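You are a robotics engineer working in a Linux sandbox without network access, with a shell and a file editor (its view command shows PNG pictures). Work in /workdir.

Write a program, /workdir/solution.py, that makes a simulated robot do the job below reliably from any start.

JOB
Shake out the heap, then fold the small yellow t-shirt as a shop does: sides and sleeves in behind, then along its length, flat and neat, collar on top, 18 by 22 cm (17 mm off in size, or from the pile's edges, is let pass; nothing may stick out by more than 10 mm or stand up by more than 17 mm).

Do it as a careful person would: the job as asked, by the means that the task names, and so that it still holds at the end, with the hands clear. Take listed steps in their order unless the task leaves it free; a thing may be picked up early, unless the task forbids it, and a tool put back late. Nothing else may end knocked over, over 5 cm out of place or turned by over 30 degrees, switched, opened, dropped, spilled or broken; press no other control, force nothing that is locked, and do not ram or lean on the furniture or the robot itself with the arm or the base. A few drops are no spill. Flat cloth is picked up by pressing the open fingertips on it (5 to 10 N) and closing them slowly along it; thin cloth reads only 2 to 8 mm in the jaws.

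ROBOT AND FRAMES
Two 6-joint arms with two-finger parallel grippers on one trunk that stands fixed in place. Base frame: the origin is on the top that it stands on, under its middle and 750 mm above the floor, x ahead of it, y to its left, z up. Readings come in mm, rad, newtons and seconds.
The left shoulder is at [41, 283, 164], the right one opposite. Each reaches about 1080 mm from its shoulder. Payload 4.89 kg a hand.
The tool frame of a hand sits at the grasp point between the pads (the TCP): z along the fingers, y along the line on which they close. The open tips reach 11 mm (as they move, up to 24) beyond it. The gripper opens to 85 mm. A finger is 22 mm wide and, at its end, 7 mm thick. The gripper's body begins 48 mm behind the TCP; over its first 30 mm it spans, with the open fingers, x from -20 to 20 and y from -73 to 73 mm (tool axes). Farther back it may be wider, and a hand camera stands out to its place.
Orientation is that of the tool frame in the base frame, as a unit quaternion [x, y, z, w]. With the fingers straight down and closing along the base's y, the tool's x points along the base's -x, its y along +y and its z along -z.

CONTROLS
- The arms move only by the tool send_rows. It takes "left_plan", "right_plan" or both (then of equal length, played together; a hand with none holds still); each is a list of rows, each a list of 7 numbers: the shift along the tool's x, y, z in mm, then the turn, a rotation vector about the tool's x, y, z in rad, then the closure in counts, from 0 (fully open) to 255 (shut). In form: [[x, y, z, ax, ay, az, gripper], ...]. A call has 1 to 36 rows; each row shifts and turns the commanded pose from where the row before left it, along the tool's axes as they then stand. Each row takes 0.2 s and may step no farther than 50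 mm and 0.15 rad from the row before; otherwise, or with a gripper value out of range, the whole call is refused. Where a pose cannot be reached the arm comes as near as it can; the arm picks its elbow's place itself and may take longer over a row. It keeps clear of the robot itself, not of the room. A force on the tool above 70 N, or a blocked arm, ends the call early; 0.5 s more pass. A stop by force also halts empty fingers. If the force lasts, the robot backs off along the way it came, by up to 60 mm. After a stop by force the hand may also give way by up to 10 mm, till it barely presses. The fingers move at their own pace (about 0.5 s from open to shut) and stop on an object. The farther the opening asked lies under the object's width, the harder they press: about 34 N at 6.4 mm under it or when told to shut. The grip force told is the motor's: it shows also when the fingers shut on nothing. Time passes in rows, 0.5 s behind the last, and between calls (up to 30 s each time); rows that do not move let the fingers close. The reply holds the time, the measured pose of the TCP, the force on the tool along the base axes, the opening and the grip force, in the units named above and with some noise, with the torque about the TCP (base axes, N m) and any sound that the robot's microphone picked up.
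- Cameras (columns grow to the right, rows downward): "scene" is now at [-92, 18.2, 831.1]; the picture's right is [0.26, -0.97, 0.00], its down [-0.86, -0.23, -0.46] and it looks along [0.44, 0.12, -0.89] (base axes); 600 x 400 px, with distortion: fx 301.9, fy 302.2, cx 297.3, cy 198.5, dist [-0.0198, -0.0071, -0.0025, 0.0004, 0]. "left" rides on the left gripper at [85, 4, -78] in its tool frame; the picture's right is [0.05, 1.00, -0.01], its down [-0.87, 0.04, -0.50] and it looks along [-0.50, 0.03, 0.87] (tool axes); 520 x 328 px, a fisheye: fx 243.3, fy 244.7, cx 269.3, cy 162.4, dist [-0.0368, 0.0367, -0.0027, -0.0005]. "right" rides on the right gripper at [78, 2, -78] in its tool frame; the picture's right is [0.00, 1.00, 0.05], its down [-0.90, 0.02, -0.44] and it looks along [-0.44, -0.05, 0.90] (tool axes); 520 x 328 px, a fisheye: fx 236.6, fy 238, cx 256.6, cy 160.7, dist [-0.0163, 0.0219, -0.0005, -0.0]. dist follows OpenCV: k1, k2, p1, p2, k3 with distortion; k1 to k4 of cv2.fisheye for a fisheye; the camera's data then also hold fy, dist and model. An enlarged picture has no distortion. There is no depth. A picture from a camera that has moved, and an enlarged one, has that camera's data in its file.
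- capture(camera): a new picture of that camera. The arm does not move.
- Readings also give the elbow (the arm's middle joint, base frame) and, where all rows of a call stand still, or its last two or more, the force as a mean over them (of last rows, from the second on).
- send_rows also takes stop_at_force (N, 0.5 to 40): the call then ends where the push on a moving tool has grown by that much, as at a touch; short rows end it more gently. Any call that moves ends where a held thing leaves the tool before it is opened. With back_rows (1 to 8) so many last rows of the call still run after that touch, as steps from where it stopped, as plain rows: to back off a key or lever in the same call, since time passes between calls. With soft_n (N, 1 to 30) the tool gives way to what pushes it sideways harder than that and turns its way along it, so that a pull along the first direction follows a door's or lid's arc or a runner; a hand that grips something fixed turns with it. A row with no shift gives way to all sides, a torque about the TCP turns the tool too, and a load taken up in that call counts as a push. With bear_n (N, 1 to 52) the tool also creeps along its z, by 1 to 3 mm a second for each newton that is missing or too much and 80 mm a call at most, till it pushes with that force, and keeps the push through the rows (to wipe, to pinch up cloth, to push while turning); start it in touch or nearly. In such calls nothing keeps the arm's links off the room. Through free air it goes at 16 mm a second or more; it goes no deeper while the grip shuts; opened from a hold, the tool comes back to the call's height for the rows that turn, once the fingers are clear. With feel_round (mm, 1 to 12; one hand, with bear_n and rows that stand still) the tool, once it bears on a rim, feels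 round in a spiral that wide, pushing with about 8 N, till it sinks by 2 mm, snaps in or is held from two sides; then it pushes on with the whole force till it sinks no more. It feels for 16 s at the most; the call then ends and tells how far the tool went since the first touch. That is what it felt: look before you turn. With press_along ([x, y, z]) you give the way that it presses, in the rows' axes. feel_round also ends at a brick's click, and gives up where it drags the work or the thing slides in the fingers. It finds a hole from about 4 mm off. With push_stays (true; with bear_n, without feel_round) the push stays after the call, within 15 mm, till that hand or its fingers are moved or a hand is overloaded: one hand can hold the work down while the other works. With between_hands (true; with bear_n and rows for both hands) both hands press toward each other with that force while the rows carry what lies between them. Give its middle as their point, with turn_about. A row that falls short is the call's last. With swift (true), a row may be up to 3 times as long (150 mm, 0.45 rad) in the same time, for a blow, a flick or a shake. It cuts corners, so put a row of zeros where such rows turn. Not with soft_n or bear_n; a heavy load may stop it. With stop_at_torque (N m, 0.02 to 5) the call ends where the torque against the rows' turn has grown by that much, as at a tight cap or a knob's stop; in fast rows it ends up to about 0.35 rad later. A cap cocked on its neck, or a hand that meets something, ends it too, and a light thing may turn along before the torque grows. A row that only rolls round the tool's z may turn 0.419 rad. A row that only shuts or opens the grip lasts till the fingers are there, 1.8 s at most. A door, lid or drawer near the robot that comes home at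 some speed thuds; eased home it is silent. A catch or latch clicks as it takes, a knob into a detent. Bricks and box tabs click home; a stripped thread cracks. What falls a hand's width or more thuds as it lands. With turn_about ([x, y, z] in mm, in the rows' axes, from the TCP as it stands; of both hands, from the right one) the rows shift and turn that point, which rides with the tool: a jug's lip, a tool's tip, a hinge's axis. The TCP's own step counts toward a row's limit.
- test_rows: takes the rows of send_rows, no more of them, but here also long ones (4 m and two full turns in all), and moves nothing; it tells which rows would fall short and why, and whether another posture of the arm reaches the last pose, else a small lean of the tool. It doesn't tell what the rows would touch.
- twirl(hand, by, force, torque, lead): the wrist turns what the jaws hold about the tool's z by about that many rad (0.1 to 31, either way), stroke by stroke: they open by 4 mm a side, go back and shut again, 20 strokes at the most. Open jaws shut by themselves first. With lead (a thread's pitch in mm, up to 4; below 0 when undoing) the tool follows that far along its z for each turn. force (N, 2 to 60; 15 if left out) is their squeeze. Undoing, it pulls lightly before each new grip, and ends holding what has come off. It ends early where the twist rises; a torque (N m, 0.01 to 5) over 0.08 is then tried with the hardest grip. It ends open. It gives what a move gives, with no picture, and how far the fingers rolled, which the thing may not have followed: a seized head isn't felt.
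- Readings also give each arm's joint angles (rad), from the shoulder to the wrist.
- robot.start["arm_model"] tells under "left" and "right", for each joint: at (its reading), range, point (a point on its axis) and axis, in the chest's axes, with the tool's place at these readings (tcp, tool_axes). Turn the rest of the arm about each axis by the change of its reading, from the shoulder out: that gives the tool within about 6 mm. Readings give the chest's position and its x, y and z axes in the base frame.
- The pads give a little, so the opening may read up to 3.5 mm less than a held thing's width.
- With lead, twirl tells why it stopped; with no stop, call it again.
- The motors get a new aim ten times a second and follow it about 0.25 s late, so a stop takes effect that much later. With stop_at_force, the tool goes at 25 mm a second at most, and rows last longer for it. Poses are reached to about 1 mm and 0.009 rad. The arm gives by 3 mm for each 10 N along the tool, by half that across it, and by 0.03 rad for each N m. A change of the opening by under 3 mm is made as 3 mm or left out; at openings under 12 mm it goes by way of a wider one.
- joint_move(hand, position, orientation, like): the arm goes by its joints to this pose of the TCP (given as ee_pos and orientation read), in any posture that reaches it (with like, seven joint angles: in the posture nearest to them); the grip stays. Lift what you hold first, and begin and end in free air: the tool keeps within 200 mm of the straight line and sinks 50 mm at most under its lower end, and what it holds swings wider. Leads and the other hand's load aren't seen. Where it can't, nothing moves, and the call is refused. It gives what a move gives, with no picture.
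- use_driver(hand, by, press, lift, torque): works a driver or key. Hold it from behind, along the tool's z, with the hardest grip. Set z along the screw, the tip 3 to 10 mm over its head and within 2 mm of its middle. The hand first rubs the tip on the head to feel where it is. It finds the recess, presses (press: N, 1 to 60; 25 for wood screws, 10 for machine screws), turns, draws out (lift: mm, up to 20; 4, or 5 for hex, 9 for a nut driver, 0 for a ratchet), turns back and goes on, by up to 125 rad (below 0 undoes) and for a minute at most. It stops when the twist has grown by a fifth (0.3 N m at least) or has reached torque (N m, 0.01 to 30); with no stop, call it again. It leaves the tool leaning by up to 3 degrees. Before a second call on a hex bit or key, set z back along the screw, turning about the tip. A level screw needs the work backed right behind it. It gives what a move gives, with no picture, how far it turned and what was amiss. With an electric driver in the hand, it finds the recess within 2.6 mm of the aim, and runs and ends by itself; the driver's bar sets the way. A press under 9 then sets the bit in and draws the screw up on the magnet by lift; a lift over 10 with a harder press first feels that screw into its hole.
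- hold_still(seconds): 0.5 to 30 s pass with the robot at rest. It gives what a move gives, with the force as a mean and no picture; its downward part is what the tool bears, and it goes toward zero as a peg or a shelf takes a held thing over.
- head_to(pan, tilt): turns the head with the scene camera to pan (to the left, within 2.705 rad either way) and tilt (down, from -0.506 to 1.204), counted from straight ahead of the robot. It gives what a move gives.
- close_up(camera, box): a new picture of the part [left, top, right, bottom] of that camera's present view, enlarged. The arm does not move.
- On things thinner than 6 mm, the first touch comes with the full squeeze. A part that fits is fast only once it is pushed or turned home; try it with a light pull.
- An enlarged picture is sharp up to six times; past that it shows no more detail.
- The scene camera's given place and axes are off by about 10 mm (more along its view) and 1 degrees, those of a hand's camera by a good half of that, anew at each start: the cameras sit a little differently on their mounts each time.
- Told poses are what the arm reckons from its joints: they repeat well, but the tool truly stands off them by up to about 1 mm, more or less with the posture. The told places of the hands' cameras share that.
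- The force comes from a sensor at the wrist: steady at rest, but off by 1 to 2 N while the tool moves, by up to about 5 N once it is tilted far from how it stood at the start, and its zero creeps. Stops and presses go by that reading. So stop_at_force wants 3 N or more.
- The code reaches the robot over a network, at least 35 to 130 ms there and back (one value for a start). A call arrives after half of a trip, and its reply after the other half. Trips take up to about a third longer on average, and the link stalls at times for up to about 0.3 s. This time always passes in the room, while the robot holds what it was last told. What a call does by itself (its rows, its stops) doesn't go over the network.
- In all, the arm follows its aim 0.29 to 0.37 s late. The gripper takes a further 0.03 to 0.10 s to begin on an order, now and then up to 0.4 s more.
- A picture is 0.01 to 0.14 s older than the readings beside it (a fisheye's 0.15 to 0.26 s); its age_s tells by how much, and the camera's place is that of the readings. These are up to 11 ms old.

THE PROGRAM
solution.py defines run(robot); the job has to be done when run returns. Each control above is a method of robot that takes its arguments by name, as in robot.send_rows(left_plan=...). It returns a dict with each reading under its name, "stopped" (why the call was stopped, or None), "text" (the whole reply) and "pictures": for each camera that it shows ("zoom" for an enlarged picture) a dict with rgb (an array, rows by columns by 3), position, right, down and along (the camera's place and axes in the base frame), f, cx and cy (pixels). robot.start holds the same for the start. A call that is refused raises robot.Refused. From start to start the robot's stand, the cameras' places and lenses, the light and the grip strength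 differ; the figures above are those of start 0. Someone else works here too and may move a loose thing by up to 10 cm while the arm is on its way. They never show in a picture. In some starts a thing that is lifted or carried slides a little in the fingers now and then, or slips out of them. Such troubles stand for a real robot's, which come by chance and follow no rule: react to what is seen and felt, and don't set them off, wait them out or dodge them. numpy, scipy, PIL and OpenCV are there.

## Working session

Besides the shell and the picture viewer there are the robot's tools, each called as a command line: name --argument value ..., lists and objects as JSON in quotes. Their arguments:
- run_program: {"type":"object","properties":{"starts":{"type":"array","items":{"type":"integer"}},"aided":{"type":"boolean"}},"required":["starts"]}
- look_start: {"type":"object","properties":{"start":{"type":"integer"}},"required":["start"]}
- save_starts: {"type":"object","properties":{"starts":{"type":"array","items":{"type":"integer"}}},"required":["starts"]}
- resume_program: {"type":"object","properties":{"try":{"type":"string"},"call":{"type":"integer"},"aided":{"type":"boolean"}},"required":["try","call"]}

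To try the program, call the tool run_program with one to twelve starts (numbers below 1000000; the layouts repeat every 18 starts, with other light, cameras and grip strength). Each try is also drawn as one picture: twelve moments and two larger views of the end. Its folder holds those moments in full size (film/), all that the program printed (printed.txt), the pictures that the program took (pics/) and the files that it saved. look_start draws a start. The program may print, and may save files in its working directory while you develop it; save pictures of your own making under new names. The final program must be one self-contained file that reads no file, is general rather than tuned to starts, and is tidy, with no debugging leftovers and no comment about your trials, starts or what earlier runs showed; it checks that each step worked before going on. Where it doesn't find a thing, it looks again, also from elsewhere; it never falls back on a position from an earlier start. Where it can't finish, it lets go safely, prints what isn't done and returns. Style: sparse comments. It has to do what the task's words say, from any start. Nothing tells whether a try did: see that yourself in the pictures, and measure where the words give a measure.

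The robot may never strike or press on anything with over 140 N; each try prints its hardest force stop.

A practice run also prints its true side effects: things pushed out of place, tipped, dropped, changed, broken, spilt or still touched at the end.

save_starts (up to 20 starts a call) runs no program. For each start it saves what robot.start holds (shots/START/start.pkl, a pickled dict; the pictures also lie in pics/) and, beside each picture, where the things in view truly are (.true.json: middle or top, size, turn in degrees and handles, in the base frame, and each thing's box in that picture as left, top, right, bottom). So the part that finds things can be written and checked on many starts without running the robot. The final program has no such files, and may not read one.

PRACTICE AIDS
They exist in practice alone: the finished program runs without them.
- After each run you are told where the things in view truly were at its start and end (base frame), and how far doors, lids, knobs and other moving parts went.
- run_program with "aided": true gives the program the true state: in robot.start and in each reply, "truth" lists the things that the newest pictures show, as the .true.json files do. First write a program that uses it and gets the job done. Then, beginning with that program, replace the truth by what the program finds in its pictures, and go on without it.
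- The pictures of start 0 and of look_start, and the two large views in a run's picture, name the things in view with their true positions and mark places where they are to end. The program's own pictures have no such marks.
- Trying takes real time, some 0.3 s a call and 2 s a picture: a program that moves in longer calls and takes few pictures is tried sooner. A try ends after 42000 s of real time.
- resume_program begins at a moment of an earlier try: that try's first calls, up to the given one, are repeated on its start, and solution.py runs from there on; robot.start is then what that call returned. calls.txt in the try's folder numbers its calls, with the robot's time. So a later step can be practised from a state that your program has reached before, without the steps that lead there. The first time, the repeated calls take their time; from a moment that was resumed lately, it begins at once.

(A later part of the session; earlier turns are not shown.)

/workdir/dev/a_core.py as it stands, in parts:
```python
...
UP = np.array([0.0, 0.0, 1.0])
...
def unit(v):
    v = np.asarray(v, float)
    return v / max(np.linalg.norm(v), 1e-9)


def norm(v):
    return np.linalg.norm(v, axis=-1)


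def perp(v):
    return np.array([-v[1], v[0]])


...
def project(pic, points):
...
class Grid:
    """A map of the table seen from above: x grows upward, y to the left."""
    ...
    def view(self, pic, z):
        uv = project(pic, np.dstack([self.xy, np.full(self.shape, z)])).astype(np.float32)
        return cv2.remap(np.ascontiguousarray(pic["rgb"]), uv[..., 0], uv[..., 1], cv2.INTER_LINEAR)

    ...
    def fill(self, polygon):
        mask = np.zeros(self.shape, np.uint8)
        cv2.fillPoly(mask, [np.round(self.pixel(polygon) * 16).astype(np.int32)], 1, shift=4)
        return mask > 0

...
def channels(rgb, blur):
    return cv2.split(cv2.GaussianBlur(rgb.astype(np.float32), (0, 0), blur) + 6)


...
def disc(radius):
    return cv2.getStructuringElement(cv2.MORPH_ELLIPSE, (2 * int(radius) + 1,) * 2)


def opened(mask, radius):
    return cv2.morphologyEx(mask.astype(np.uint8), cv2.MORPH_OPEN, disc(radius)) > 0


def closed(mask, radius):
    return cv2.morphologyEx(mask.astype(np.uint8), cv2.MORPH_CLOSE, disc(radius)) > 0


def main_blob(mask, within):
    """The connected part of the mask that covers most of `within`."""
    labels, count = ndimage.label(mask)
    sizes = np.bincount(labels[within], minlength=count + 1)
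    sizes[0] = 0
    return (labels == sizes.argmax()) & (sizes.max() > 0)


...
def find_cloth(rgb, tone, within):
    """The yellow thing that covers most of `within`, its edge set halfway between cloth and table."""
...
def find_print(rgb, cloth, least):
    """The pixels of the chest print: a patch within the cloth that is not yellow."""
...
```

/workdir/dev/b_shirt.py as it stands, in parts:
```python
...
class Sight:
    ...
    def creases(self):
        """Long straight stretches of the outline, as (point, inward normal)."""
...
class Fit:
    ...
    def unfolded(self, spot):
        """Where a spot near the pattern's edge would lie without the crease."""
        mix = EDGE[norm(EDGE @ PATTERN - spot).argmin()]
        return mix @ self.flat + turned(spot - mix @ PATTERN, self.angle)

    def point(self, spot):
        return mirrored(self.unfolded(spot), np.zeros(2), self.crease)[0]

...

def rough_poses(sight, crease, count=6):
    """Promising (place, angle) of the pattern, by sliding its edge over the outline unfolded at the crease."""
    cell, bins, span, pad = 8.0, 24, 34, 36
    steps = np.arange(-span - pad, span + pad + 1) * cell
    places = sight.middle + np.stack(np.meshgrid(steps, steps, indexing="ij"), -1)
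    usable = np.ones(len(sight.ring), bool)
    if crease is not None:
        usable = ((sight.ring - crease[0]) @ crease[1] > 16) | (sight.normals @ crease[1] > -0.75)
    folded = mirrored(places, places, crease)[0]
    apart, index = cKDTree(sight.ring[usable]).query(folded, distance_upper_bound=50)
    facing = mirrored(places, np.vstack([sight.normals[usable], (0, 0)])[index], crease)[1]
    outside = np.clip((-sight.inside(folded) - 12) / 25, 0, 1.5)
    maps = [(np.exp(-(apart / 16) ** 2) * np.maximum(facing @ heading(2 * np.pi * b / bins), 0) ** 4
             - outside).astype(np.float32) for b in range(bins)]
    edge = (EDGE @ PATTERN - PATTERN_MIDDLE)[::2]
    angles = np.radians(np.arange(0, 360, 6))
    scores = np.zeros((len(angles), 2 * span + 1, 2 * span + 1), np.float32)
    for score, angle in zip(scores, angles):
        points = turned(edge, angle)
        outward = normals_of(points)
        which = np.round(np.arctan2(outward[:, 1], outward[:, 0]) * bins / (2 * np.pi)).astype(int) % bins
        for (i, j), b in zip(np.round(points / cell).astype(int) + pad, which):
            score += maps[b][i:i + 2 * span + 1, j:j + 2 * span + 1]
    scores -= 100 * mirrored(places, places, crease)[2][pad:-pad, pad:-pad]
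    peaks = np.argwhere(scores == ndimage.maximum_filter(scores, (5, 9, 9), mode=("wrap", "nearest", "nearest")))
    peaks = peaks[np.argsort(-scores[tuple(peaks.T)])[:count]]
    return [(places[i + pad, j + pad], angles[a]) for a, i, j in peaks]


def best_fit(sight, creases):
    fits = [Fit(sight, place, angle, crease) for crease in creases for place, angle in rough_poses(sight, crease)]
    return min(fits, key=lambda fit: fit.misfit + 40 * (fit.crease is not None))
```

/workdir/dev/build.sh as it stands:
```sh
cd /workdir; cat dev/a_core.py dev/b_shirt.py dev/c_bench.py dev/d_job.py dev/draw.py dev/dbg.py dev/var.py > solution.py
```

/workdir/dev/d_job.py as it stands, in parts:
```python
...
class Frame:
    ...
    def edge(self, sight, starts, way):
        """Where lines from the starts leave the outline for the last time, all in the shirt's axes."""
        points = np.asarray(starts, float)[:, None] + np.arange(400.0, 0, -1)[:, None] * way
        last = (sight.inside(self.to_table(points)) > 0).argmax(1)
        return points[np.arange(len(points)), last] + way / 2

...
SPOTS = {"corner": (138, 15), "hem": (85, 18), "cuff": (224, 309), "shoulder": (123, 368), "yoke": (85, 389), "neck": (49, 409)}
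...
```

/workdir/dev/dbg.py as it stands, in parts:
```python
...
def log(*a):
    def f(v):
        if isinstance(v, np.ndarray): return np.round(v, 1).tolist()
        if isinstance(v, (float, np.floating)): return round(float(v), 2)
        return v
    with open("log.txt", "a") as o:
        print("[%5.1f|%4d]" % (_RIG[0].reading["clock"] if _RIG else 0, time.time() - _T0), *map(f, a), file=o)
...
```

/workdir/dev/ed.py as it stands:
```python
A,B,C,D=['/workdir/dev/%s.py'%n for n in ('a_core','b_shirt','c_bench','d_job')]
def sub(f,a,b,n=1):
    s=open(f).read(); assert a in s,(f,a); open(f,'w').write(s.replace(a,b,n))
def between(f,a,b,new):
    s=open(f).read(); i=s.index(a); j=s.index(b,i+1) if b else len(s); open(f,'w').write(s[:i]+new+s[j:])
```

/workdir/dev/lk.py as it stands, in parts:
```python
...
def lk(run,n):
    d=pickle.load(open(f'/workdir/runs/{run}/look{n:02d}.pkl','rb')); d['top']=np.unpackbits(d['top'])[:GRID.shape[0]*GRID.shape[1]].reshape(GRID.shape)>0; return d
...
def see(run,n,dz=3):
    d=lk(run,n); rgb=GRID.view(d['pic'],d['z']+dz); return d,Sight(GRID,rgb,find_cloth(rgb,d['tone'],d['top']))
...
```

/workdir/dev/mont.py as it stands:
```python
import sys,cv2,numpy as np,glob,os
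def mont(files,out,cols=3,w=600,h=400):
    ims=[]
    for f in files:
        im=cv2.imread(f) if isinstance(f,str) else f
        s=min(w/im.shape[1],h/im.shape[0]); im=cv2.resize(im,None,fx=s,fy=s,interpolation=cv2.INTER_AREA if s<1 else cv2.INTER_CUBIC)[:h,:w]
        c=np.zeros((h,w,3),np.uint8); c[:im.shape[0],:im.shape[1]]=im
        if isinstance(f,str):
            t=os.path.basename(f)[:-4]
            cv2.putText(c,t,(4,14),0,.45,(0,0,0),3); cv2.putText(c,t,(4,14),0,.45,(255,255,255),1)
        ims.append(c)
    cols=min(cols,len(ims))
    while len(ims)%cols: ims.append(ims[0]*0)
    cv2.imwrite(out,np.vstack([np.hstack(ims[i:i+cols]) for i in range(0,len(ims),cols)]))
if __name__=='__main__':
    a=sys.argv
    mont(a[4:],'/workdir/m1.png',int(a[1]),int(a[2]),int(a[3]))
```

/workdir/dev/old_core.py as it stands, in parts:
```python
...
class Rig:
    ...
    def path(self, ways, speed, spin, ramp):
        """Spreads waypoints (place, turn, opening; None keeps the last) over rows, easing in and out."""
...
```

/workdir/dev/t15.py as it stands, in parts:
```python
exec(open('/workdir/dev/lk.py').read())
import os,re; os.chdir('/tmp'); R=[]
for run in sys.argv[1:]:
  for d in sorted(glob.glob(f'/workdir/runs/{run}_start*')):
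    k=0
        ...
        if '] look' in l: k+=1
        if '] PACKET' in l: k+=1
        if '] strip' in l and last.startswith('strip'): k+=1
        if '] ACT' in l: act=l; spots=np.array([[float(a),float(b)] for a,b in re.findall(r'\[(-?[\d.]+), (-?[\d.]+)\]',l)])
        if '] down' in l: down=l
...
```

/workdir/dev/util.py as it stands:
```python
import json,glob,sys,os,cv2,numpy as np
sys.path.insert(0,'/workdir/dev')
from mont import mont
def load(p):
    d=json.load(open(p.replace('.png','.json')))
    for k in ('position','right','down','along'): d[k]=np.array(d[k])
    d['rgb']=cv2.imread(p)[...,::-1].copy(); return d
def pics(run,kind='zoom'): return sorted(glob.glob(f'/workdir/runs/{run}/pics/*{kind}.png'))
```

View /workdir/m1.png

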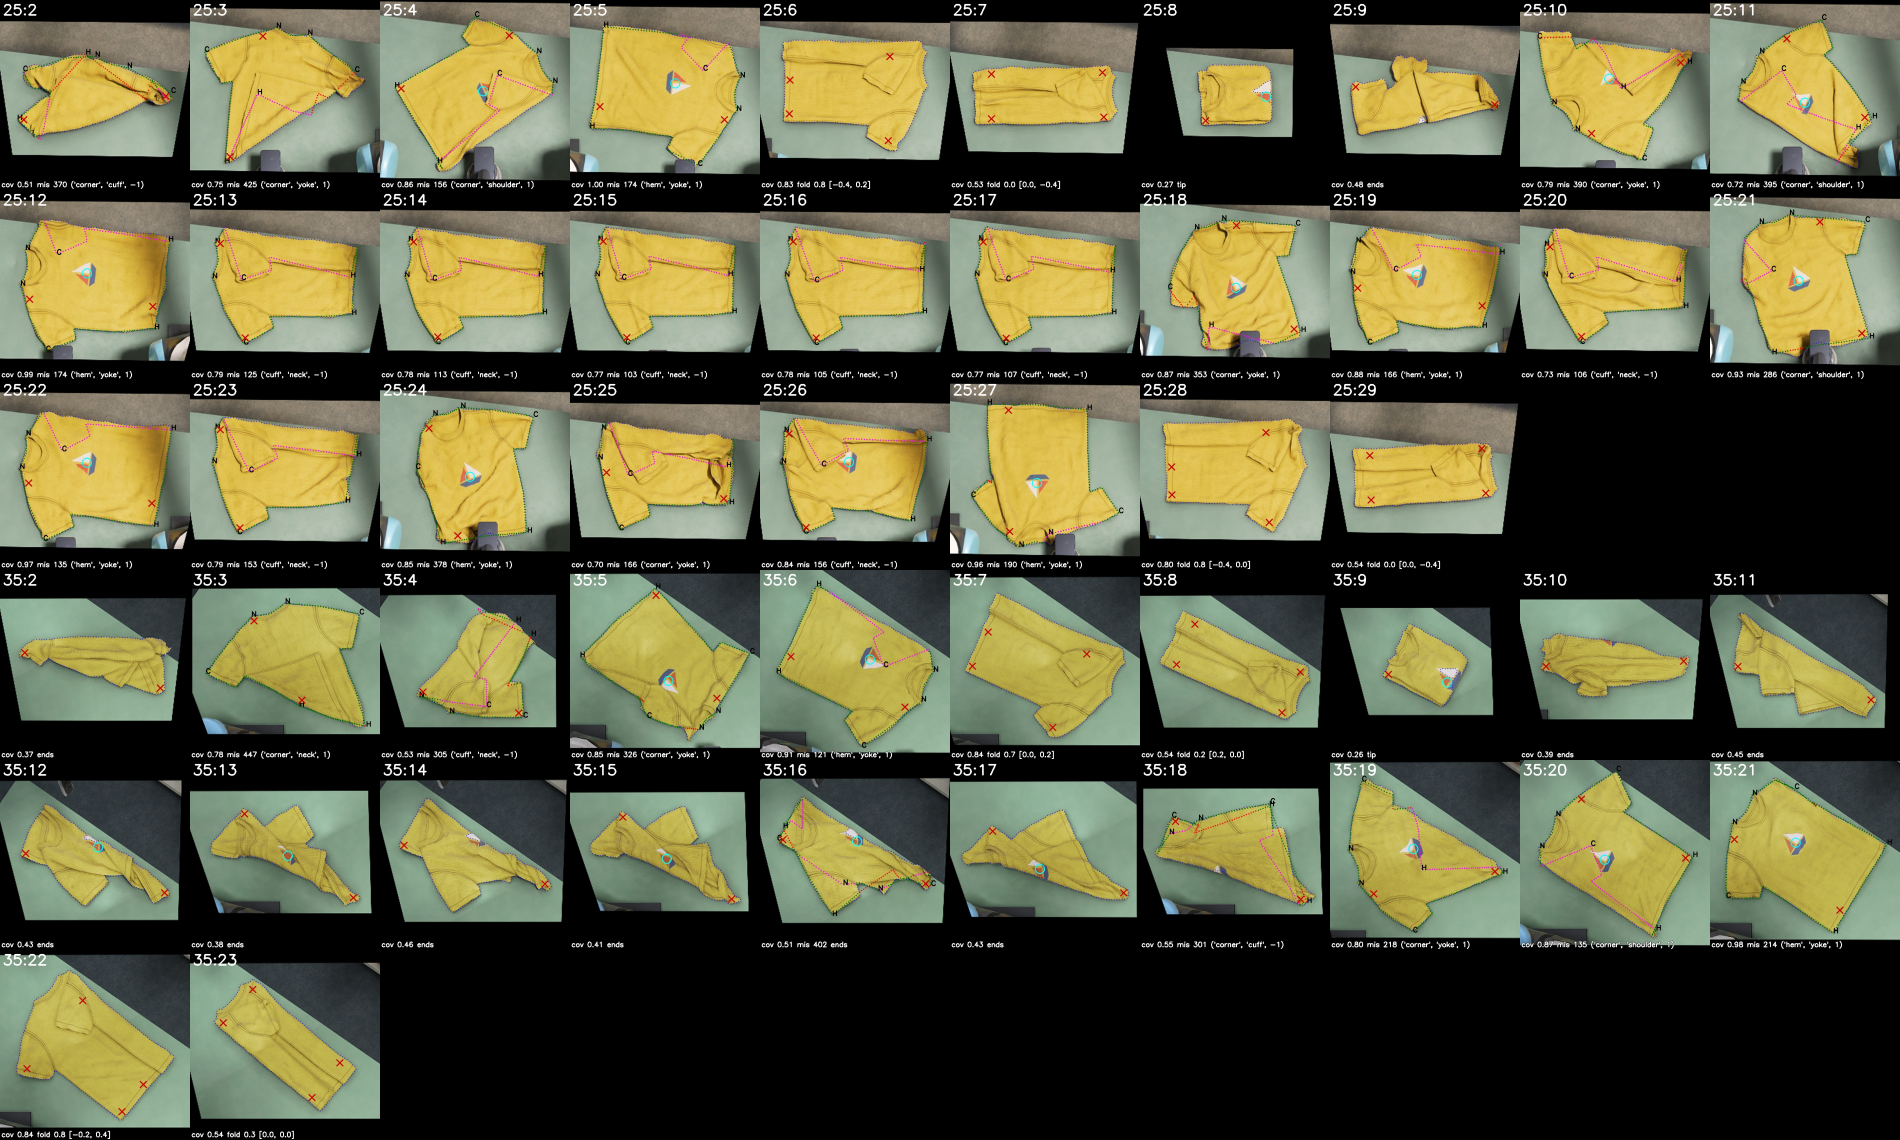

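```bash
cd /workdir; for n in 18 19 20 21 22 23 24 25 28 31 32 35; do echo $n $(grep "\] errors" runs/016_start$n/log.txt | sed 's/.*errors//; s/,//g'); done; grep -A4 "ACT 1[3-7] " runs/016_start25/log.txt | grep -E "down|pinched" | cut -c1-140; grep -h -B2 "SETBACK" runs/016_start{19,24,28}/log.txt | cut -c1-260
```

```text
18 [2.7 1.4 2.0 2.9 6.9] [5.5 5.9 5.5 3.3 3.2]
19 [5.5 2.5 2.0 3.8 1.7] [9.1 4.0 1.0 3.8 3.5]
20 [5.5 4.4 17.5 11.2 6.9] [1.8 5.8 3.0 6.7 10.3] [1.8 0.9 3.0 5.4 0.6]
21 [1.8 0.2 2.0 2.1 2.6]
22 [5.5 6.7 1.0 1.7 0.9]
23 [3.6 2.3 6.0 9.2 4.1] [3.6 7.4 3.5 2.9 2.6]
24 [9.1 6.1 1.0 1.7 4.0] [1.8 1.0 5.5 3.8 2.7] [2.7 6.2 5.5 6.7 1.7] [3.6 4.2 1.0 1.7 8.7] [4.5 0.4 3.0 2.1 1.8]
25 [2.7 3.9 1.5 3.8 3.9] [2.7 6.6 12.0 4.6 8.3] [3.6 20.0 17.0 136.7 12.7] [3.6 3.5 16.0 10.0 1.1] [7.3 14.1 10.5 10.0 13.0] [1.8 1.3 6.0 2.1 0.6]
28 [2.7 2.4 16.0 8.3 8.3] [4.5 0.4 6.5 2.9 1.5]
31 [5.5 5.7 1.5 1.2 1.1]
32 [7.3 3.6 1.5 0.8 2.9] [2.7 4.5 2.5 3.8 0.6]
35 [4.5 7.1 1.0 5.0 5.0] [5.5 6.0 2.5 2.9 3.3]
[385.6|3528] down l [433.4, 160.3, 21.6] F[-1.2, -0.8, 11.0] w39.2 r [148.0, 85.6, 21.6] F[-0.2, -0.7, 6.3] w41.8 
[387.9|3564] pinched l [429.8, 159.4, 23.5] F[2.5, 0.1, 7.3] w1.4 r [144.3, 84.8, 23.4] F[2.9, 0.0, 6.5] w3.6 
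[402.5|3685] down l [433.9, 160.8, 21.7] F[-2.2, -1.3, 10.4] w40.3 r [148.7, 88.6, 21.9] F[0.4, 0.0, 3.8] w39.6 
[404.8|3727] pinched l [429.9, 159.7, 23.8] F[2.8, -1.1, 7.7] w0.7 r [144.7, 87.4, 23.5] F[3.2, -0.1, 5.8] w3.2 
[419.2|3845] down l [429.9, 167.2, 21.8] F[-0.9, -0.8, 9.0] w39.2 r [140.3, 95.8, 21.8] F[0.3, -0.1, 5.8] w38.9 
[421.6|3884] pinched l [426.3, 166.3, 23.8] F[2.6, -0.1, 8.9] w1.1 r [136.4, 94.7, 23.3] F[2.9, 0.3, 5.5] w4.7 
[430.8|3941] down l [425.5, 171.0, 21.7] F[-1.3, -1.0, 8.6] w40.3 r [136.8, 102.9, 22.1] F[0.2, -0.3, 3.4] w40.0 
[433.1|3982] pinched l [422.1, 170.1, 23.6] F[2.5, 0.6, 7.2] w1.1 r [133.0, 101.4, 23.3] F[2.7, -1.1, 6.4] w3.2 
[442.5|4049] down l [421.4, 176.6, 21.8] F[-1.1, -1.1, 10.5] w40.0 r [132.6, 108.1, 21.9] F[1.1, 0.0, 4.1] w40.0 
[444.8|4087] pinched l [417.5, 175.8, 24.0] F[2.1, -0.1, 6.3] w2.2 r [128.8, 107.4, 23.5] F[2.7, -0.4, 5.4] w4.7 
[133.6|1450] down l [246.1, -61.9, 24.0] F[-0.3, 0.3, 4.1] w36.8 r [371.6, -126.3, 23.7] F[-0.6, -0.4, 2.3] w36.8 
[135.9|1501] pinched l [254.5, -48.2, 26.0] F[-1.8, -1.9, 10.4] w0.0 r [380.4, -112.1, 25.9] F[-2.0, -0.3, 9.6] w3.8 
[135.9|1501] SETBACK the left hand holds no cloth []
--
[284.4|2592] down l [318.7, 285.3, 21.2] F[-0.3, -0.2, -0.3] w39.2 r [116.3, -115.2, 23.4] F[-0.6, 0.4, 2.6] w39.9 stopped in row 7 (right hand): the force
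[286.7|2623] pinched l [317.4, 281.7, 20.9] F[-0.2, -0.3, 0.2] w3.5 r [115.2, -118.6, 25.2] F[0.6, -0.1, 2.6] w3.8 stopped in row 8 (left hand): the force 
[286.7|2623] SETBACK stopped in row 8 (left hand): the force on the tool passed its limit at 84 N (the readings are from after the stop); the commanded pose is now the measured one ['stops so far: 1, the hardest at 84 N', 'stopped in row 8 (left hand): the for
--
[106.7|1150] span 226.87 417.93
[108.6|1181] stretched l [308.1, 138.2, 350.1] F[0.8, -0.5, 0.2] w0.0 r [309.4, -136.7, 350.7] F[-0.2, 0.1, 0.0] w3.5 stopped in row 6 (right hand): the force
[108.6|1181] SETBACK the left hand holds no cloth ["stopped in row 6 (right hand): the force on the tool changed by as much as was asked; the commanded pose now lies on the row's line, as far along as the tool got"]
--
[702.6|7564] span 421.07 540.0
[705.8|7607] stretched l [310.9, 250.8, 425.7] F[1.2, 0.7, 0.5] w3.5 r [311.7, -252.7, 425.3] F[0.3, -0.2, 1.4] w0.0 stopped in row 13 (left hand): the force
[705.8|7607] SETBACK the right hand holds no cloth ["stopped in row 13 (left hand): the force on the tool changed by as much as was asked; the commanded pose now lies on the row's line, as far along as the tool got"]
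--
[747.5|7969] pinched l [353.3, 256.0, 16.6] F[0.3, 4.4, 8.1] w5.5 r [424.9, -163.6, 19.1] F[0.2, 2.2, 5.8] w3.9 
[750.5|8008] span 428.1 540.0
[753.2|8038] SETBACK stopped in row 12 (left hand): the held thing left the tool; the commanded pose is now the measured one ['stopped in row 12 (left hand): the held thing left the tool; the commanded pose is now the measured one']
--
[944.7|9388] down l [234.6, 108.9, 20.7] F[0.8, -0.2, 6.8] w36.7 r [153.7, -11.6, 18.8] F[0.0, 0.6, 1.6] w37.1 
[947.1|9416] pinched l [248.7, 101.2, 22.6] F[-0.8, 1.2, 12.2] w1.6 r [168.9, -19.4, 20.7] F[-0.8, 0.7, 7.7] w3.9 
[947.1|9416] SETBACK the left hand holds no cloth []
--
[218.9|2054] down l [284.5, -24.7, 22.9] F[0.0, 1.8, 5.8] w36.0 r [406.0, -97.0, 23.3] F[-0.4, 1.1, 0.5] w36.0 
[221.3|2104] pinched l [292.5, -11.6, 24.4] F[-0.9, -1.0, 6.3] w0.0 r [414.6, -82.8, 23.6] F[-1.9, -1.2, 8.2] w4.4 
[221.3|2104] SETBACK the left hand holds no cloth []
```

```bash
cd /workdir; python dev/mont.py 5 384 384 runs/016_start25/v{12,13,19,20,23}.jpg runs/016_start20/v{04,05,06,07,10}.jpg runs/016_start28/v{04,05}.jpg runs/016_start23/v{04,05,06}.jpg runs/016_start24/v{17,18,19,47,48}.jpg
```

```text
(no output)
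```

View /workdir/m1.png

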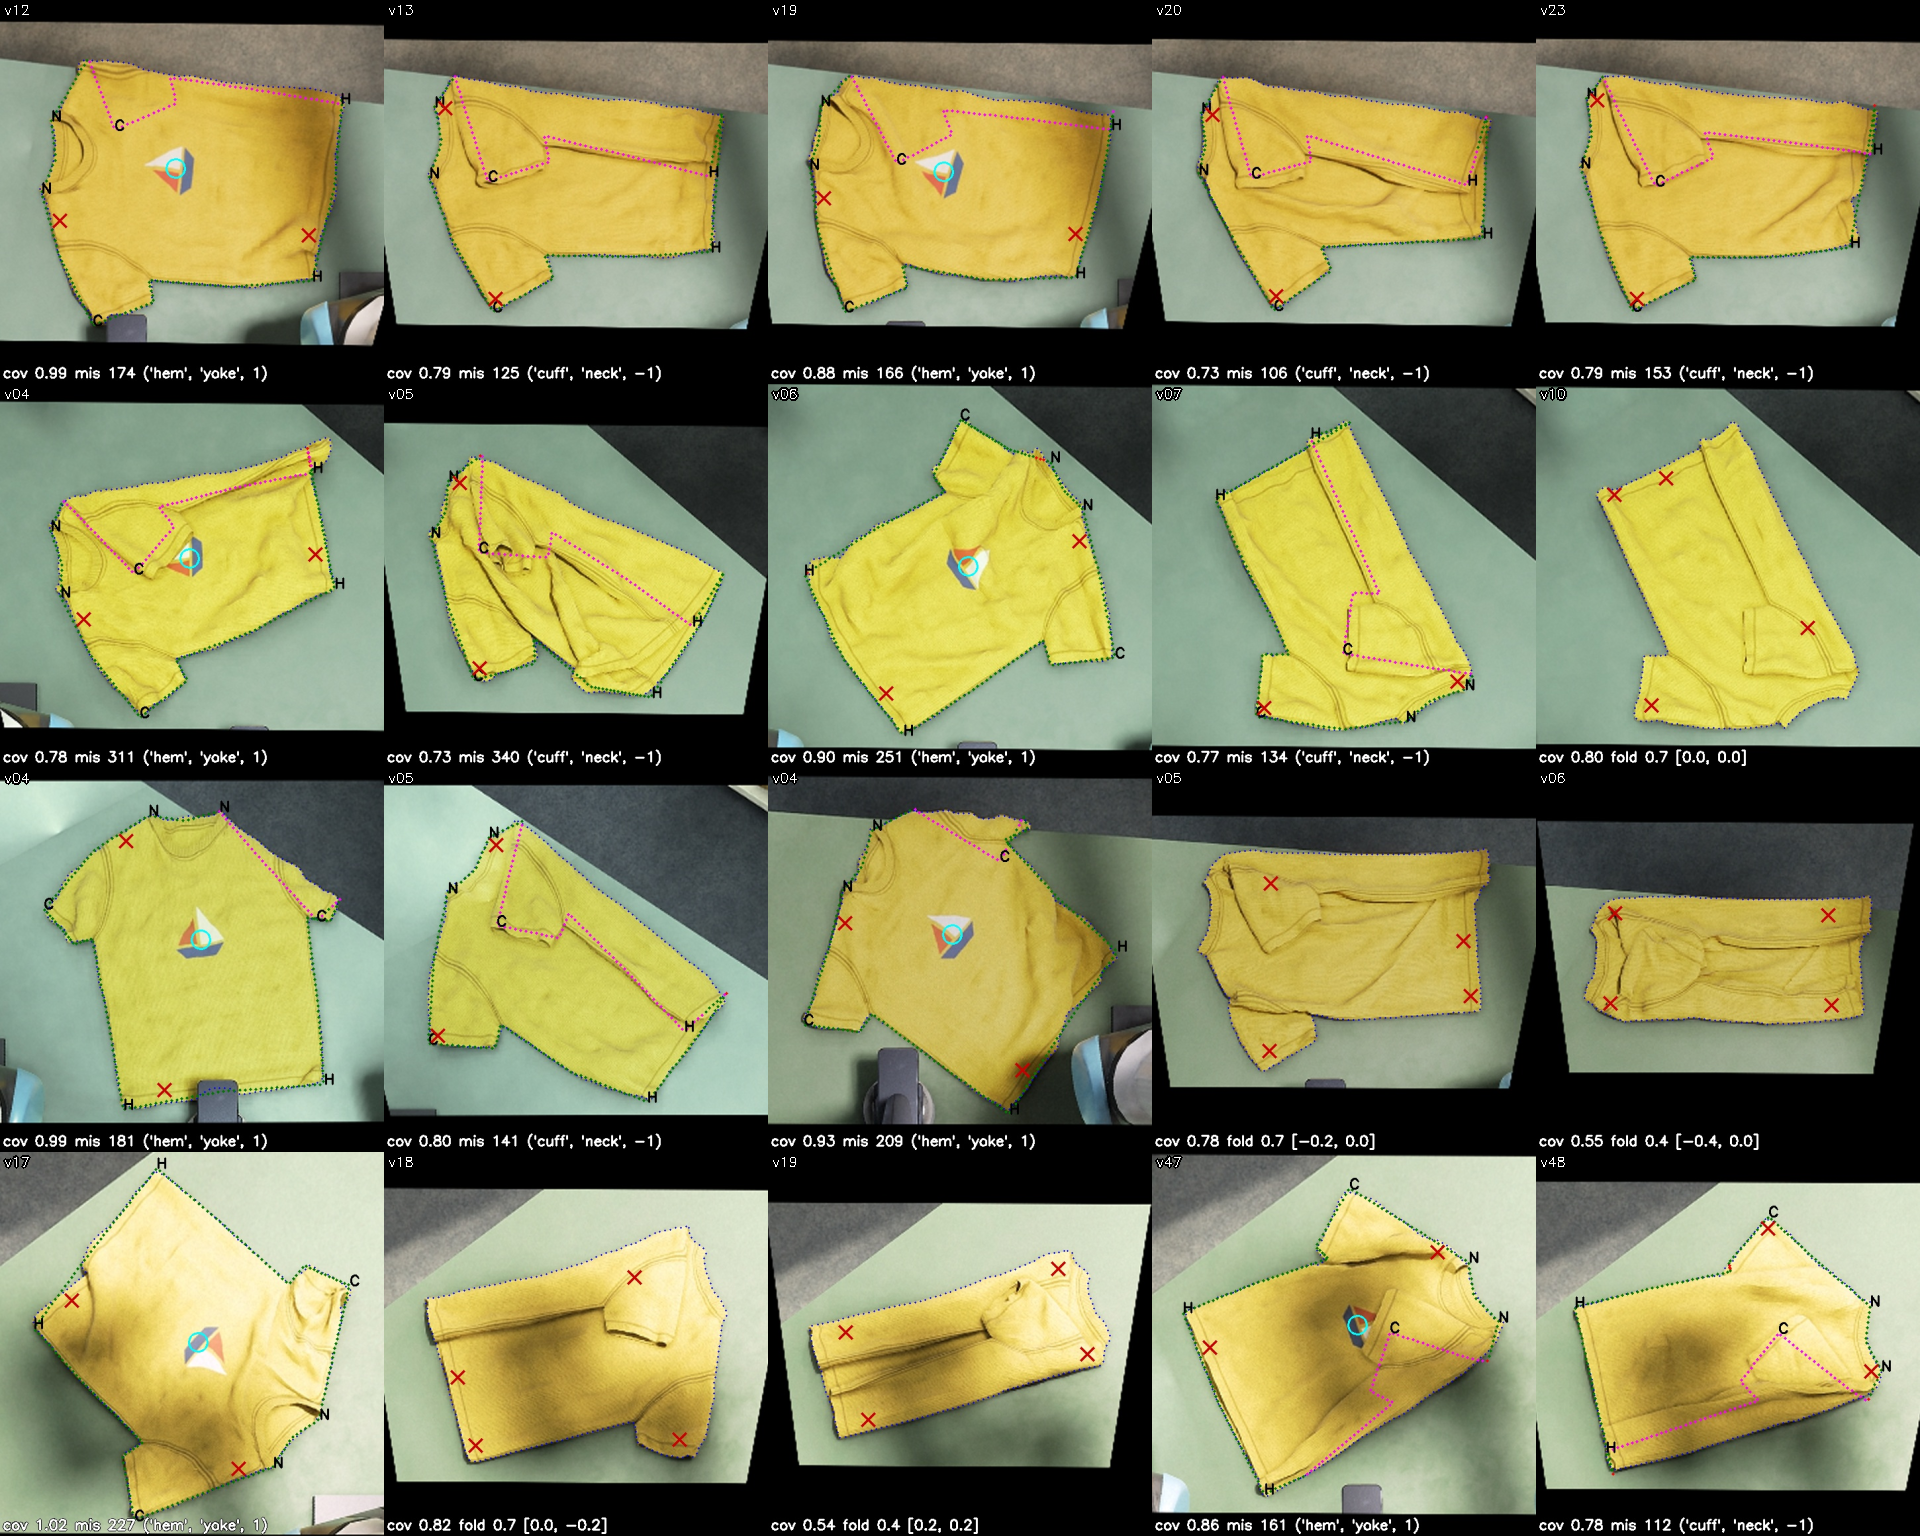

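```bash
cd /workdir; cat > dev/t16.py <<'EOF'
exec(open('/workdir/dev/lk.py').read())
import os,re; os.chdir('/tmp'); R=[]
for run in sys.argv[1:]:
  for d in sorted(glob.glob(f'/workdir/runs/{run}_start*')):
    k=0; last=''; pend=None
    for l in open(d+'/log.txt'):
        if '] look' in l:
            k+=1
            if pend: R.append(pend+[l.split('] look')[1].split()[1:]]); pend=None
        if '] PACKET' in l and run>'015': k+=1
        if '] strip' in l and last.startswith('strip'): k+=1
        m=re.search(r"ACT (\d+) \('(\w+)', '(\w+)', (-?1)\)",l)
        if m:
            P=np.array([[float(a),float(b)] for a,b in re.findall(r'\[(-?[\d.]+), (-?[\d.]+)\]',l)])
            _,s=see(os.path.basename(d),k)
            if s.cover<0.72:
                fit=best_fit(s,[None]+s.creases())
                c=[np.array([SPOTS[m[2]],SPOTS[m[3]]],float)*[(sd,1),(sd*int(m[4]),1)] for sd in (1,-1)]
                sp=min(c,key=lambda sp:sum(norm(P-fit.point(x)).min() for x in sp)); T=[]
                for x in sp:
                    if fit.crease is None: T.append(999); continue
                    p=fit.unfolded(x); tw=p-2*((p-fit.crease[0])@fit.crease[1])*fit.crease[1]
                    T.append('tip' if norm(tw-p)<50 else int(-cv2.pointPolygonTest(fit.flat.astype(np.float32),tuple(tw),True)))
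                pend=['-'.join(m.groups()[1:]),d[-11:],m[1],'cov %.2f mis %.0f'%(s.cover,fit.misfit),T]
        if '] truth' not in l: last=l[l.find(']')+2:]
for r in sorted(R,key=str): print(*r)
EOF
(python dev/t16.py 016 > /tmp/a.txt & python dev/t16.py 012 013 > /tmp/b.txt; wait); sort /tmp/a.txt /tmp/b.txt | sed "s/'//g; s/_start/_/; s/corner/c/"
```

```text
c-corner--1 016_28 3 cov 0.54 mis 362 [81, 103] [0.99, 181.39]
c-cuff--1 012_11 2 cov 0.53 mis 305 [20, 48] [0.74, 388.99]
c-cuff--1 016_24 31 cov 0.50 mis 292 [38, 78] [0.59, 108.46]
c-cuff--1 016_25 2 cov 0.51 mis 370 [65, tip] [0.75, 424.91]
c-cuff--1 016_35 18 cov 0.55 mis 301 [tip, 35] [0.8, 217.75]
c-cuff-1 /012_3 2 cov 0.53 mis 427 [43, 125] [1.02, 169.08]
c-neck-1 /012_2 2 cov 0.49 mis 242 [31, 24] [0.82, 213.43]
c-neck-1 /012_4 3 cov 0.66 mis 106 [141, tip] [0.83, 126.5]
c-neck-1 016_24 4 cov 0.55 mis 411 [26, 166] [0.2, None]
c-neck-1 016_24 9 cov 0.57 mis 262 [95, tip] [0.57, 373.55]
c-shoulder-1 /013_3 2 cov 0.51 mis 423 [63, 32] [0.82, 153.24]
c-shoulder-1 /013_4 3 cov 0.52 mis 202 [33, tip] [0.89, 173.16]
c-shoulder-1 016_21 4 cov 0.69 mis 144 [28, 57] [0.93, 117.78]
c-shoulder-1 016_24 25 cov 0.55 mis 238 [tip, 39] [0.38, None]
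c-shoulder-1 016_24 3 cov 0.50 mis 420 [59, 22] [0.55, 411.18]
c-shoulder-1 016_24 44 cov 0.63 mis 221 [98, 33] [0.93, 135.51]
c-shoulder-1 016_32 12 cov 0.64 mis 119 [82, 33] [0.95, 126.5]
c-yoke-1 /012_1 4 cov 0.61 mis 351 [tip, 109] [0.88, 164.17]
c-yoke-1 /012_3 7 cov 0.66 mis 249 [122, 50] [0.78, 228.9]
c-yoke-1 /013_8 4 cov 0.63 mis 152 [tip, 94] [0.84, 176.96]
c-yoke-1 /013_9 3 cov 0.71 mis 396 [91, 44] [0.88, 261.93]
c-yoke-1 013_17 4 cov 0.71 mis 441 [tip, 211] [0.87, 143.52]
c-yoke-1 016_19 12 cov 0.72 mis 157 [139, 29] [0.92, 126.26]
c-yoke-1 016_20 3 cov 0.72 mis 220 [tip, 108] [0.78, 310.97]
c-yoke-1 016_22 3 cov 0.72 mis 177 [tip, 117] [0.88, 157.4]
c-yoke-1 016_24 10 cov 0.57 mis 374 [89, tip] [0.42, None]
c-yoke-1 016_24 2 cov 0.49 mis 223 [tip, 30] [0.5, 419.75]
c-yoke-1 016_24 23 cov 0.57 mis 142 [tip, 58] [0.38, None]
c-yoke-1 016_24 32 cov 0.59 mis 108 [31, tip] [0.88, 170.04]
c-yoke-1 016_24 42 cov 0.58 mis 107 [tip, 56] [0.48, None]
c-yoke-1 016_24 7 cov 0.61 mis 149 [118, tip] [0.58, 577.29]
c-yoke-1 016_25 25 cov 0.70 mis 164 [97, 61] [0.84, 155.79]
c-yoke-1 016_28 2 cov 0.54 mis 218 [55, 22] [0.54, 362.31]
cuff-cuff--1 /012_0 2 cov 0.52 mis 380 [141, 50] [0.8, 133.91]
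cuff-neck--1 016_35 4 cov 0.53 mis 305 [101, tip] [0.85, 325.96]
hem-yoke-1 /012_9 3 cov 0.69 mis 111 [93, 25] [0.8, 113.8]
```

```bash
cd /workdir; python dev/mont.py 4 460 460 runs/016_start24/v{07,23,25,42}.jpg; for a in 7 23 25 42; do grep -B4 "ACT $a " runs/016_start24/log.txt | grep -E "truth|holds|ACT" | cut -c14-200; done
```

```text
truth [[276,-179,-2],[189,-159,-6],[360,90,5],[401,102,3]] [300,213,-6] 0.55 top 44.0 [302.0, 20.0, 5.0] 
holds 3.5 corner-yoke-1; 1.6 corner-corner--1; 1.6 corner-corner--1; 0.6 ends; 0.6 ends;
ACT 7 ('corner', 'yoke', 1) [296.0, 214.0] [374.0, -168.0]
truth [[72,-159,9],[347,-128,5],[304,163,-7],[387,-98,-6]] [378,161,-6] 0.53 top 25.0 [263.0, 25.0, 0.0] 
holds 2.8 corner-yoke-1; 2.8 corner-neck-1; 2.5 corner-shoulder-1; 1.7 corner-cuff-1; 0.8 shoulder-shoulder--1;
ACT 23 ('corner', 'yoke', 1) [388.0, 76.0] [88.0, -154.0]
truth [[51,-127,1],[293,-125,-6],[423,187,3],[344,-96,-7]] [384,158,-6] 0.51 top 28.0 [258.0, 40.0, 0.0] 
holds 2.3 corner-shoulder-1; 2.6 corner-yoke-1; 1.7 corner-cuff--1; 1.7 shoulder-shoulder--1; 1.7 shoulder-shoulder--1;
ACT 25 ('corner', 'shoulder', 1) [370.0, 28.0] [68.0, -116.0]
] truth [[346,262,8],[415,1,10],[117,-203,-7],[449,-34,1]] [218,-161,-4] 0.54 top 25.0 [257.0, -7.0, -2.0] 
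] holds 3.2 corner-yoke-1; 2.9 corner-shoulder-1; 2.8 corner-neck-1; 2.3 corner-cuff--1; 2.1 corner-cuff-1;
] ACT 42 ('corner', 'yoke', 1) [334.0, 236.0] [302.0, -124.0]
```

View /workdir/m1.png

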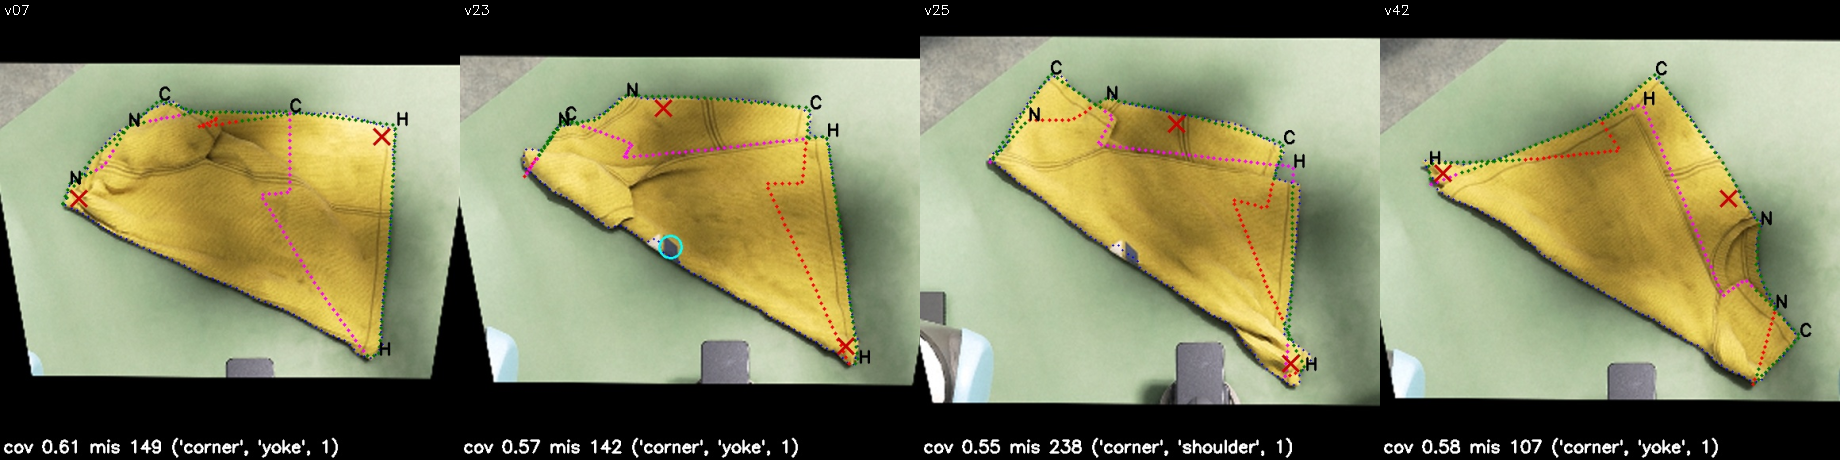

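```bash
cd /workdir; python - <<'EOF'
exec(open('dev/ed.py').read())
sub(B,'''

def rough_poses(''','''
    def overhang(self, spots):
        """How far the other sheet reaches over the line between these spots, to hang on it when they are lifted."""
        if self.crease is None:
            return 0.0
        depths = (np.array([self.unfolded(spot) for spot in spots]) - self.crease[0]) @ self.crease[1]
        if depths.min() < -25 and depths.max() > 25:
            return 0.0
        a, b = map(self.point, spots)
        points, _, over = self.edge()
        outward = perp(unit(b - a)) * np.sign(perp(b - a) @ (a - self.sight.middle))
        return ((points[over == (depths.sum() > 0)] - a) @ outward).max(initial=0.0)


def rough_poses(''')
sub('dev/t16.py',"fit.misfit),T]","fit.misfit),T,'over %.0f'%fit.overhang(sp)]")
sub('dev/t16.py',"s.cover<0.72","s.cover<0.78")
EOF
sh dev/build.sh; (python dev/t16.py 016 > /tmp/a.txt & python dev/t16.py 012 013 > /tmp/b.txt; wait); sort /tmp/a.txt /tmp/b.txt | sed "s/'//g; s/_start/_/; s/corner/c/" | awk '{for(i=1;i<=NF;i++) if($i=="over") print $(i+1), $1,$2,$3,$5,$7,$(i+2)}' | sort -n | tr '\n' ';'
```

```text
0 c-corner--1 016_28 3 0.54 362 [0.99,;0 c-cuff--1 012_11 2 0.53 305 [0.74,;0 c-cuff--1 016_24 31 0.50 292 [0.59,;0 c-cuff-1 /012_3 2 0.53 427 [1.02,;0 c-cuff-1 /012_6 3 0.78 206 [0.93,;0 c-cuff-1 /013_2 3 0.77 232 [0.93,;0 c-cuff-1 012_14 3 0.78 171 [0.95,;0 c-neck-1 /012_2 2 0.49 242 [0.82,;0 c-neck-1 016_24 4 0.55 411 [0.2,;0 c-shoulder-1 /012_2 8 0.77 160 [0.84,;0 c-shoulder-1 /013_3 2 0.51 423 [0.82,;0 c-shoulder-1 016_21 4 0.69 144 [0.93,;0 c-shoulder-1 016_24 3 0.50 420 [0.55,;0 c-shoulder-1 016_25 11 0.72 395 [0.99,;0 c-yoke-1 /013_9 3 0.71 396 [0.88,;0 c-yoke-1 012_11 3 0.74 389 [0.88,;0 c-yoke-1 013_12 3 0.76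 281 [0.85,;0 c-yoke-1 013_17 4 0.71 441 [0.87,;0 c-yoke-1 016_18 3 0.74 167 [0.89,;0 c-yoke-1 016_24 46 0.74 110 [0.86,;0 c-yoke-1 016_25 25 0.70 164 [0.84,;0 c-yoke-1 016_28 2 0.54 218 [0.54,;0 c-yoke-1 016_31 3 0.77 173 [0.85,;0 c-yoke-1 016_32 4 0.75 153 [0.91,;0 cuff-neck--1 016_20 5 0.73 330 [0.9,;0 cuff-neck--1 016_20 7 0.78 130 [0.98,;0 cuff-neck--1 016_24 48 0.78 111 [0.95,;0 cuff-neck--1 016_25 14 0.78 113 [0.77,;0 cuff-neck--1 016_25 15 0.77 103 [0.78,;0 cuff-neck--1 016_25 16 0.78 105 [0.77,;0 cuff-neck--1 016_25 17 0.77 107 [0.87,;0 cuff-neck--1 016_25 20 0.74 108 [0.93,;0 hem-yoke-1 /012_3 8 0.78 229 [0.78,;0 hem-yoke-1 /012_3 9 0.78 229 [0.81,;0 hem-yoke-1 013_17 12 0.77 136 [0.81,;0 hem-yoke-1 016_20 4 0.78 311 [0.73,;4 c-yoke-1 /012_1 4 0.61 351 [0.88,;4 c-yoke-1 016_25 3 0.75 425 [0.86,;5 c-yoke-1 016_19 12 0.72 157 [0.92,;11 cuff-neck--1 016_35 4 0.53 305 [0.85,;14 c-shoulder-1 016_32 12 0.64 119 [0.95,;16 c-yoke-1 /012_3 7 0.66 249 [0.78,;16 c-yoke-1 016_20 3 0.72 220 [0.78,;17 c-yoke-1 016_21 3 0.75 305 [0.69,;22 c-yoke-1 016_22 3 0.72 177 [0.88,;39 c-yoke-1 /013_8 4 0.63 152 [0.84,;43 c-neck-1 016_24 9 0.57 262 [0.57,;44 c-shoulder-1 016_24 44 0.63 221 [0.93,;46 c-shoulder-1 /013_4 3 0.52 202 [0.89,;46 hem-yoke-1 /012_9 3 0.69 111 [0.8,;61 c-yoke-1 016_24 32 0.59 108 [0.88,;67 c-cuff--1 016_25 2 0.51 370 [0.75,;69 c-neck-1 /012_4 3 0.66 106 [0.83,;69 c-yoke-1 016_24 10 0.57 374 [0.42,;76 c-yoke-1 016_24 7 0.61 149 [0.58,;92 cuff-cuff--1 /012_0 2 0.52 380 [0.8,;98 c-yoke-1 016_24 2 0.49 223 [0.5,;106 c-yoke-1 016_24 42 0.58 107 [0.48,;107 c-shoulder-1 016_24 25 0.55 238 [0.38,;110 c-cuff--1 016_35 18 0.55 301 [0.8,;143 c-yoke-1 016_24 23 0.57 142 [0.38,;
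```

```bash
cd /workdir; cat dev/util.py; cat > dev/t17.py <<'EOF'
exec(open('/workdir/dev/lk.py').read())
import os,re; os.chdir('/tmp'); S=[]
for run in ('012','013','016'):
  for d in sorted(glob.glob(f'/workdir/runs/{run}_start*')):
    n=os.path.basename(d); tone=None
    for k in range(1,1+len(glob.glob(d+'/look*.pkl'))):
        dd,s=see(n,k); tone=dd['tone']; i,j=np.nonzero(s.mask); sl=np.s_[max(i.min()-8,0):i.max()+8,max(j.min()-8,0):j.max()+8]
        S.append((n,'look%d'%k,s.rgb[sl].copy(),s.mask[sl].copy(),30))
    for f in sorted(glob.glob(d+'/relief*.pkl')):
        r=pickle.load(open(f,'rb')); g=Grid(2.0,*[(c-170,c+170) for c in r['middle']]); _,s=see(n,r['look'],12)
        rgb=cv2.GaussianBlur(Grid(1.0,*[(c-170,c+170) for c in r['middle']]).view(r['pics'][1],r['z']+14),(0,0),.7)[::2,::2][:170,:170]
        S.append((n,f[-12:-4],rgb,g.fill(s.ring)[:170,:170],0))
pickle.dump(S,open('/tmp/prints.pkl','wb')); print(len(S))
EOF
python dev/t17.py; grep -n "close_up" runs/016_start24/calls.txt | awk '$2>850 && $2<880'; grep -E "\] (front|ACT (33|45|35|49))" runs/016_start24/log.txt | cut -c1-60 | tr '\n' ';'; ls runs/016_start24/pics | wc -l
```

```text
import json,glob,sys,os,cv2,numpy as np
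sys.path.insert(0,'/workdir/dev')
from mont import mont
def load(p):
    d=json.load(open(p.replace('.png','.json')))
    for k in ('position','right','down','along'): d[k]=np.array(d[k])
    d['rgb']=cv2.imread(p)[...,::-1].copy(); return d
def pics(run,kind='zoom'): return sorted(glob.glob(f'/workdir/runs/{run}/pics/*{kind}.png'))
433:433 854.0 s close_up
441:441 873.3 s close_up
[ 58.7| 524] front 0;[180.7|1967] front 0;[228.3|2499] front 0;[250.4|2733] front 0;[402.4|4404] front 1203;[432.5|4744] front 0;[632.1|6509] front 0;[681.8|7277] front 0;[822.3|8552] front 0;[845.1|8717] front 0;[853.8|8791] ACT 33 ('hem', 'yoke', 1) [286.0, 142.0] [514.0;[873.2|8896] front 0;[895.5|9057] front 0;[904.4|9130] ACT 35 ('hem', 'yoke', 1) [312.0, 134.0] [528.0;[917.4|9227] front 410;[1127.7|10330] front 0;[1177.2|10633] front 0;[1186.1|10684] ACT 45 ('hem', 'yoke', 1) [276.0, 258.0] [462;[1200.1|10766] front 0;[1222.2|10904] front 0;[1244.1|11078] front 1276;[1268.9|11210] front 0;[1278.1|11263] ACT 49 ('corner', 'shoulder', 1) [508.0, 64.0;[1293.0|11337] front 0;[1315.1|11461] front 0;[1335.4|11581] front 0;[1360.8|11749] front 0;[1385.0|11904] front 0;[1407.3|12047] front 691;538Traceback (most recent call last):
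  File "/workdir/dev/t17.py", line 10, in <module>
    r=pickle.load(open(f,'rb')); g=Grid(2.0,*[(c-170,c+170) for c in r['middle']]); _,s=see(n,r['look'],12)
                                                                                              ~^^^^^^^^
KeyError: 'look'
```

```bash
cd /workdir; python - <<'EOF'
exec(open('dev/ed.py').read())
sub('dev/t17.py',"for f in sorted(glob.glob(d+'/relief*.pkl')):","for f in sorted(glob.glob(d+'/relief*.pkl'))*(run!='012'):")
sub('dev/t17.py',"pickle.dump(S,","""    calls=[l.split() for l in open(d+'/calls.txt')]; calls=[c for c in calls if c[0].isdigit()]
    for l in open(d+'/log.txt'):
        if '] stretched' in l: tops=np.array(re.findall(r'[lr] \\[(\\S+), (\\S+), (\\S+)\\] F',l),float)-(0,0,24)
        if '] front' in l:
            t=float(l[1:].split('|')[0]); c=min([c for c in calls if c[3]=='close_up'],key=lambda c:abs(float(c[1])-t))
            try: pic=load(d+'/pics/%03d_zoom.png'%int(c[0]))
            except Exception as e: print(e); continue
            sheet=np.vstack([tops,tops[::-1]-330*UP]); within=cv2.fillConvexPoly(np.zeros(pic["rgb"].shape[:2],np.uint8),project(pic,sheet).astype(np.int32),1)>0
            S.append((n,'hang'+c[0],pic['rgb'],find_cloth(pic['rgb'],tone,within)&within,40))
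pickle.dump(S,""")
EOF
python dev/t17.py | tail -3; cat > dev/t18.py <<'EOF'
exec(open('/workdir/dev/lk.py').read())
S=pickle.load(open('/tmp/prints.pkl','rb'))
def new_print(rgb, cloth, least):
    inner = cv2.erode(cloth.astype(np.uint8), disc(2)) > 0
    if not inner.any():
        return inner
    r, g, b = channels(rgb, 0.7)
    blue, red = np.log(b / g), np.log(r / g)
    tint = -np.median(blue[inner])
    blue, red = blue / tint + 1, red - np.median(red[inner])
    sail = (red > 0.2) & (blue > 0.2)
    patch = main_blob(closed(opened(inner & ((blue > 0.65) | sail), 1), 4), inner)
    return patch & ((patch & (sail | (b > 1.03 * g))).sum() >= least)
ims=[]; tot=0
for n,k,rgb,m,least in S:
    a=find_print(rgb,m,least or 20).any(); p=new_print(rgb,m,least or 20); tot+=a
    if a!=p.any() or (not p.any() and k[0]=='r'):
        im=rgb[...,::-1].copy(); cv2.drawContours(im,cv2.findContours(p.astype(np.uint8),0,1)[0],-1,(255,0,255),1); s=190/max(im.shape[:2]); im=cv2.resize(im,None,fx=s,fy=s,interpolation=cv2.INTER_AREA)
        cv2.putText(im,'%s %s %d'%(n.replace('_start','_')[1:],k,p.any()),(2,12),0,.45,(255,0,0),1); ims.append(im)
print(len(S),tot,len(ims)); mont(ims[:50],'/workdir/m1.png',10,190,190)
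EOF
python dev/t18.py
```

```text
[Errno 2] No such file or directory: '/workdir/runs/016_start35/pics/292_zoom.json'
[Errno 2] No such file or directory: '/workdir/runs/016_start35/pics/304_zoom.json'
629
629 331 40
```

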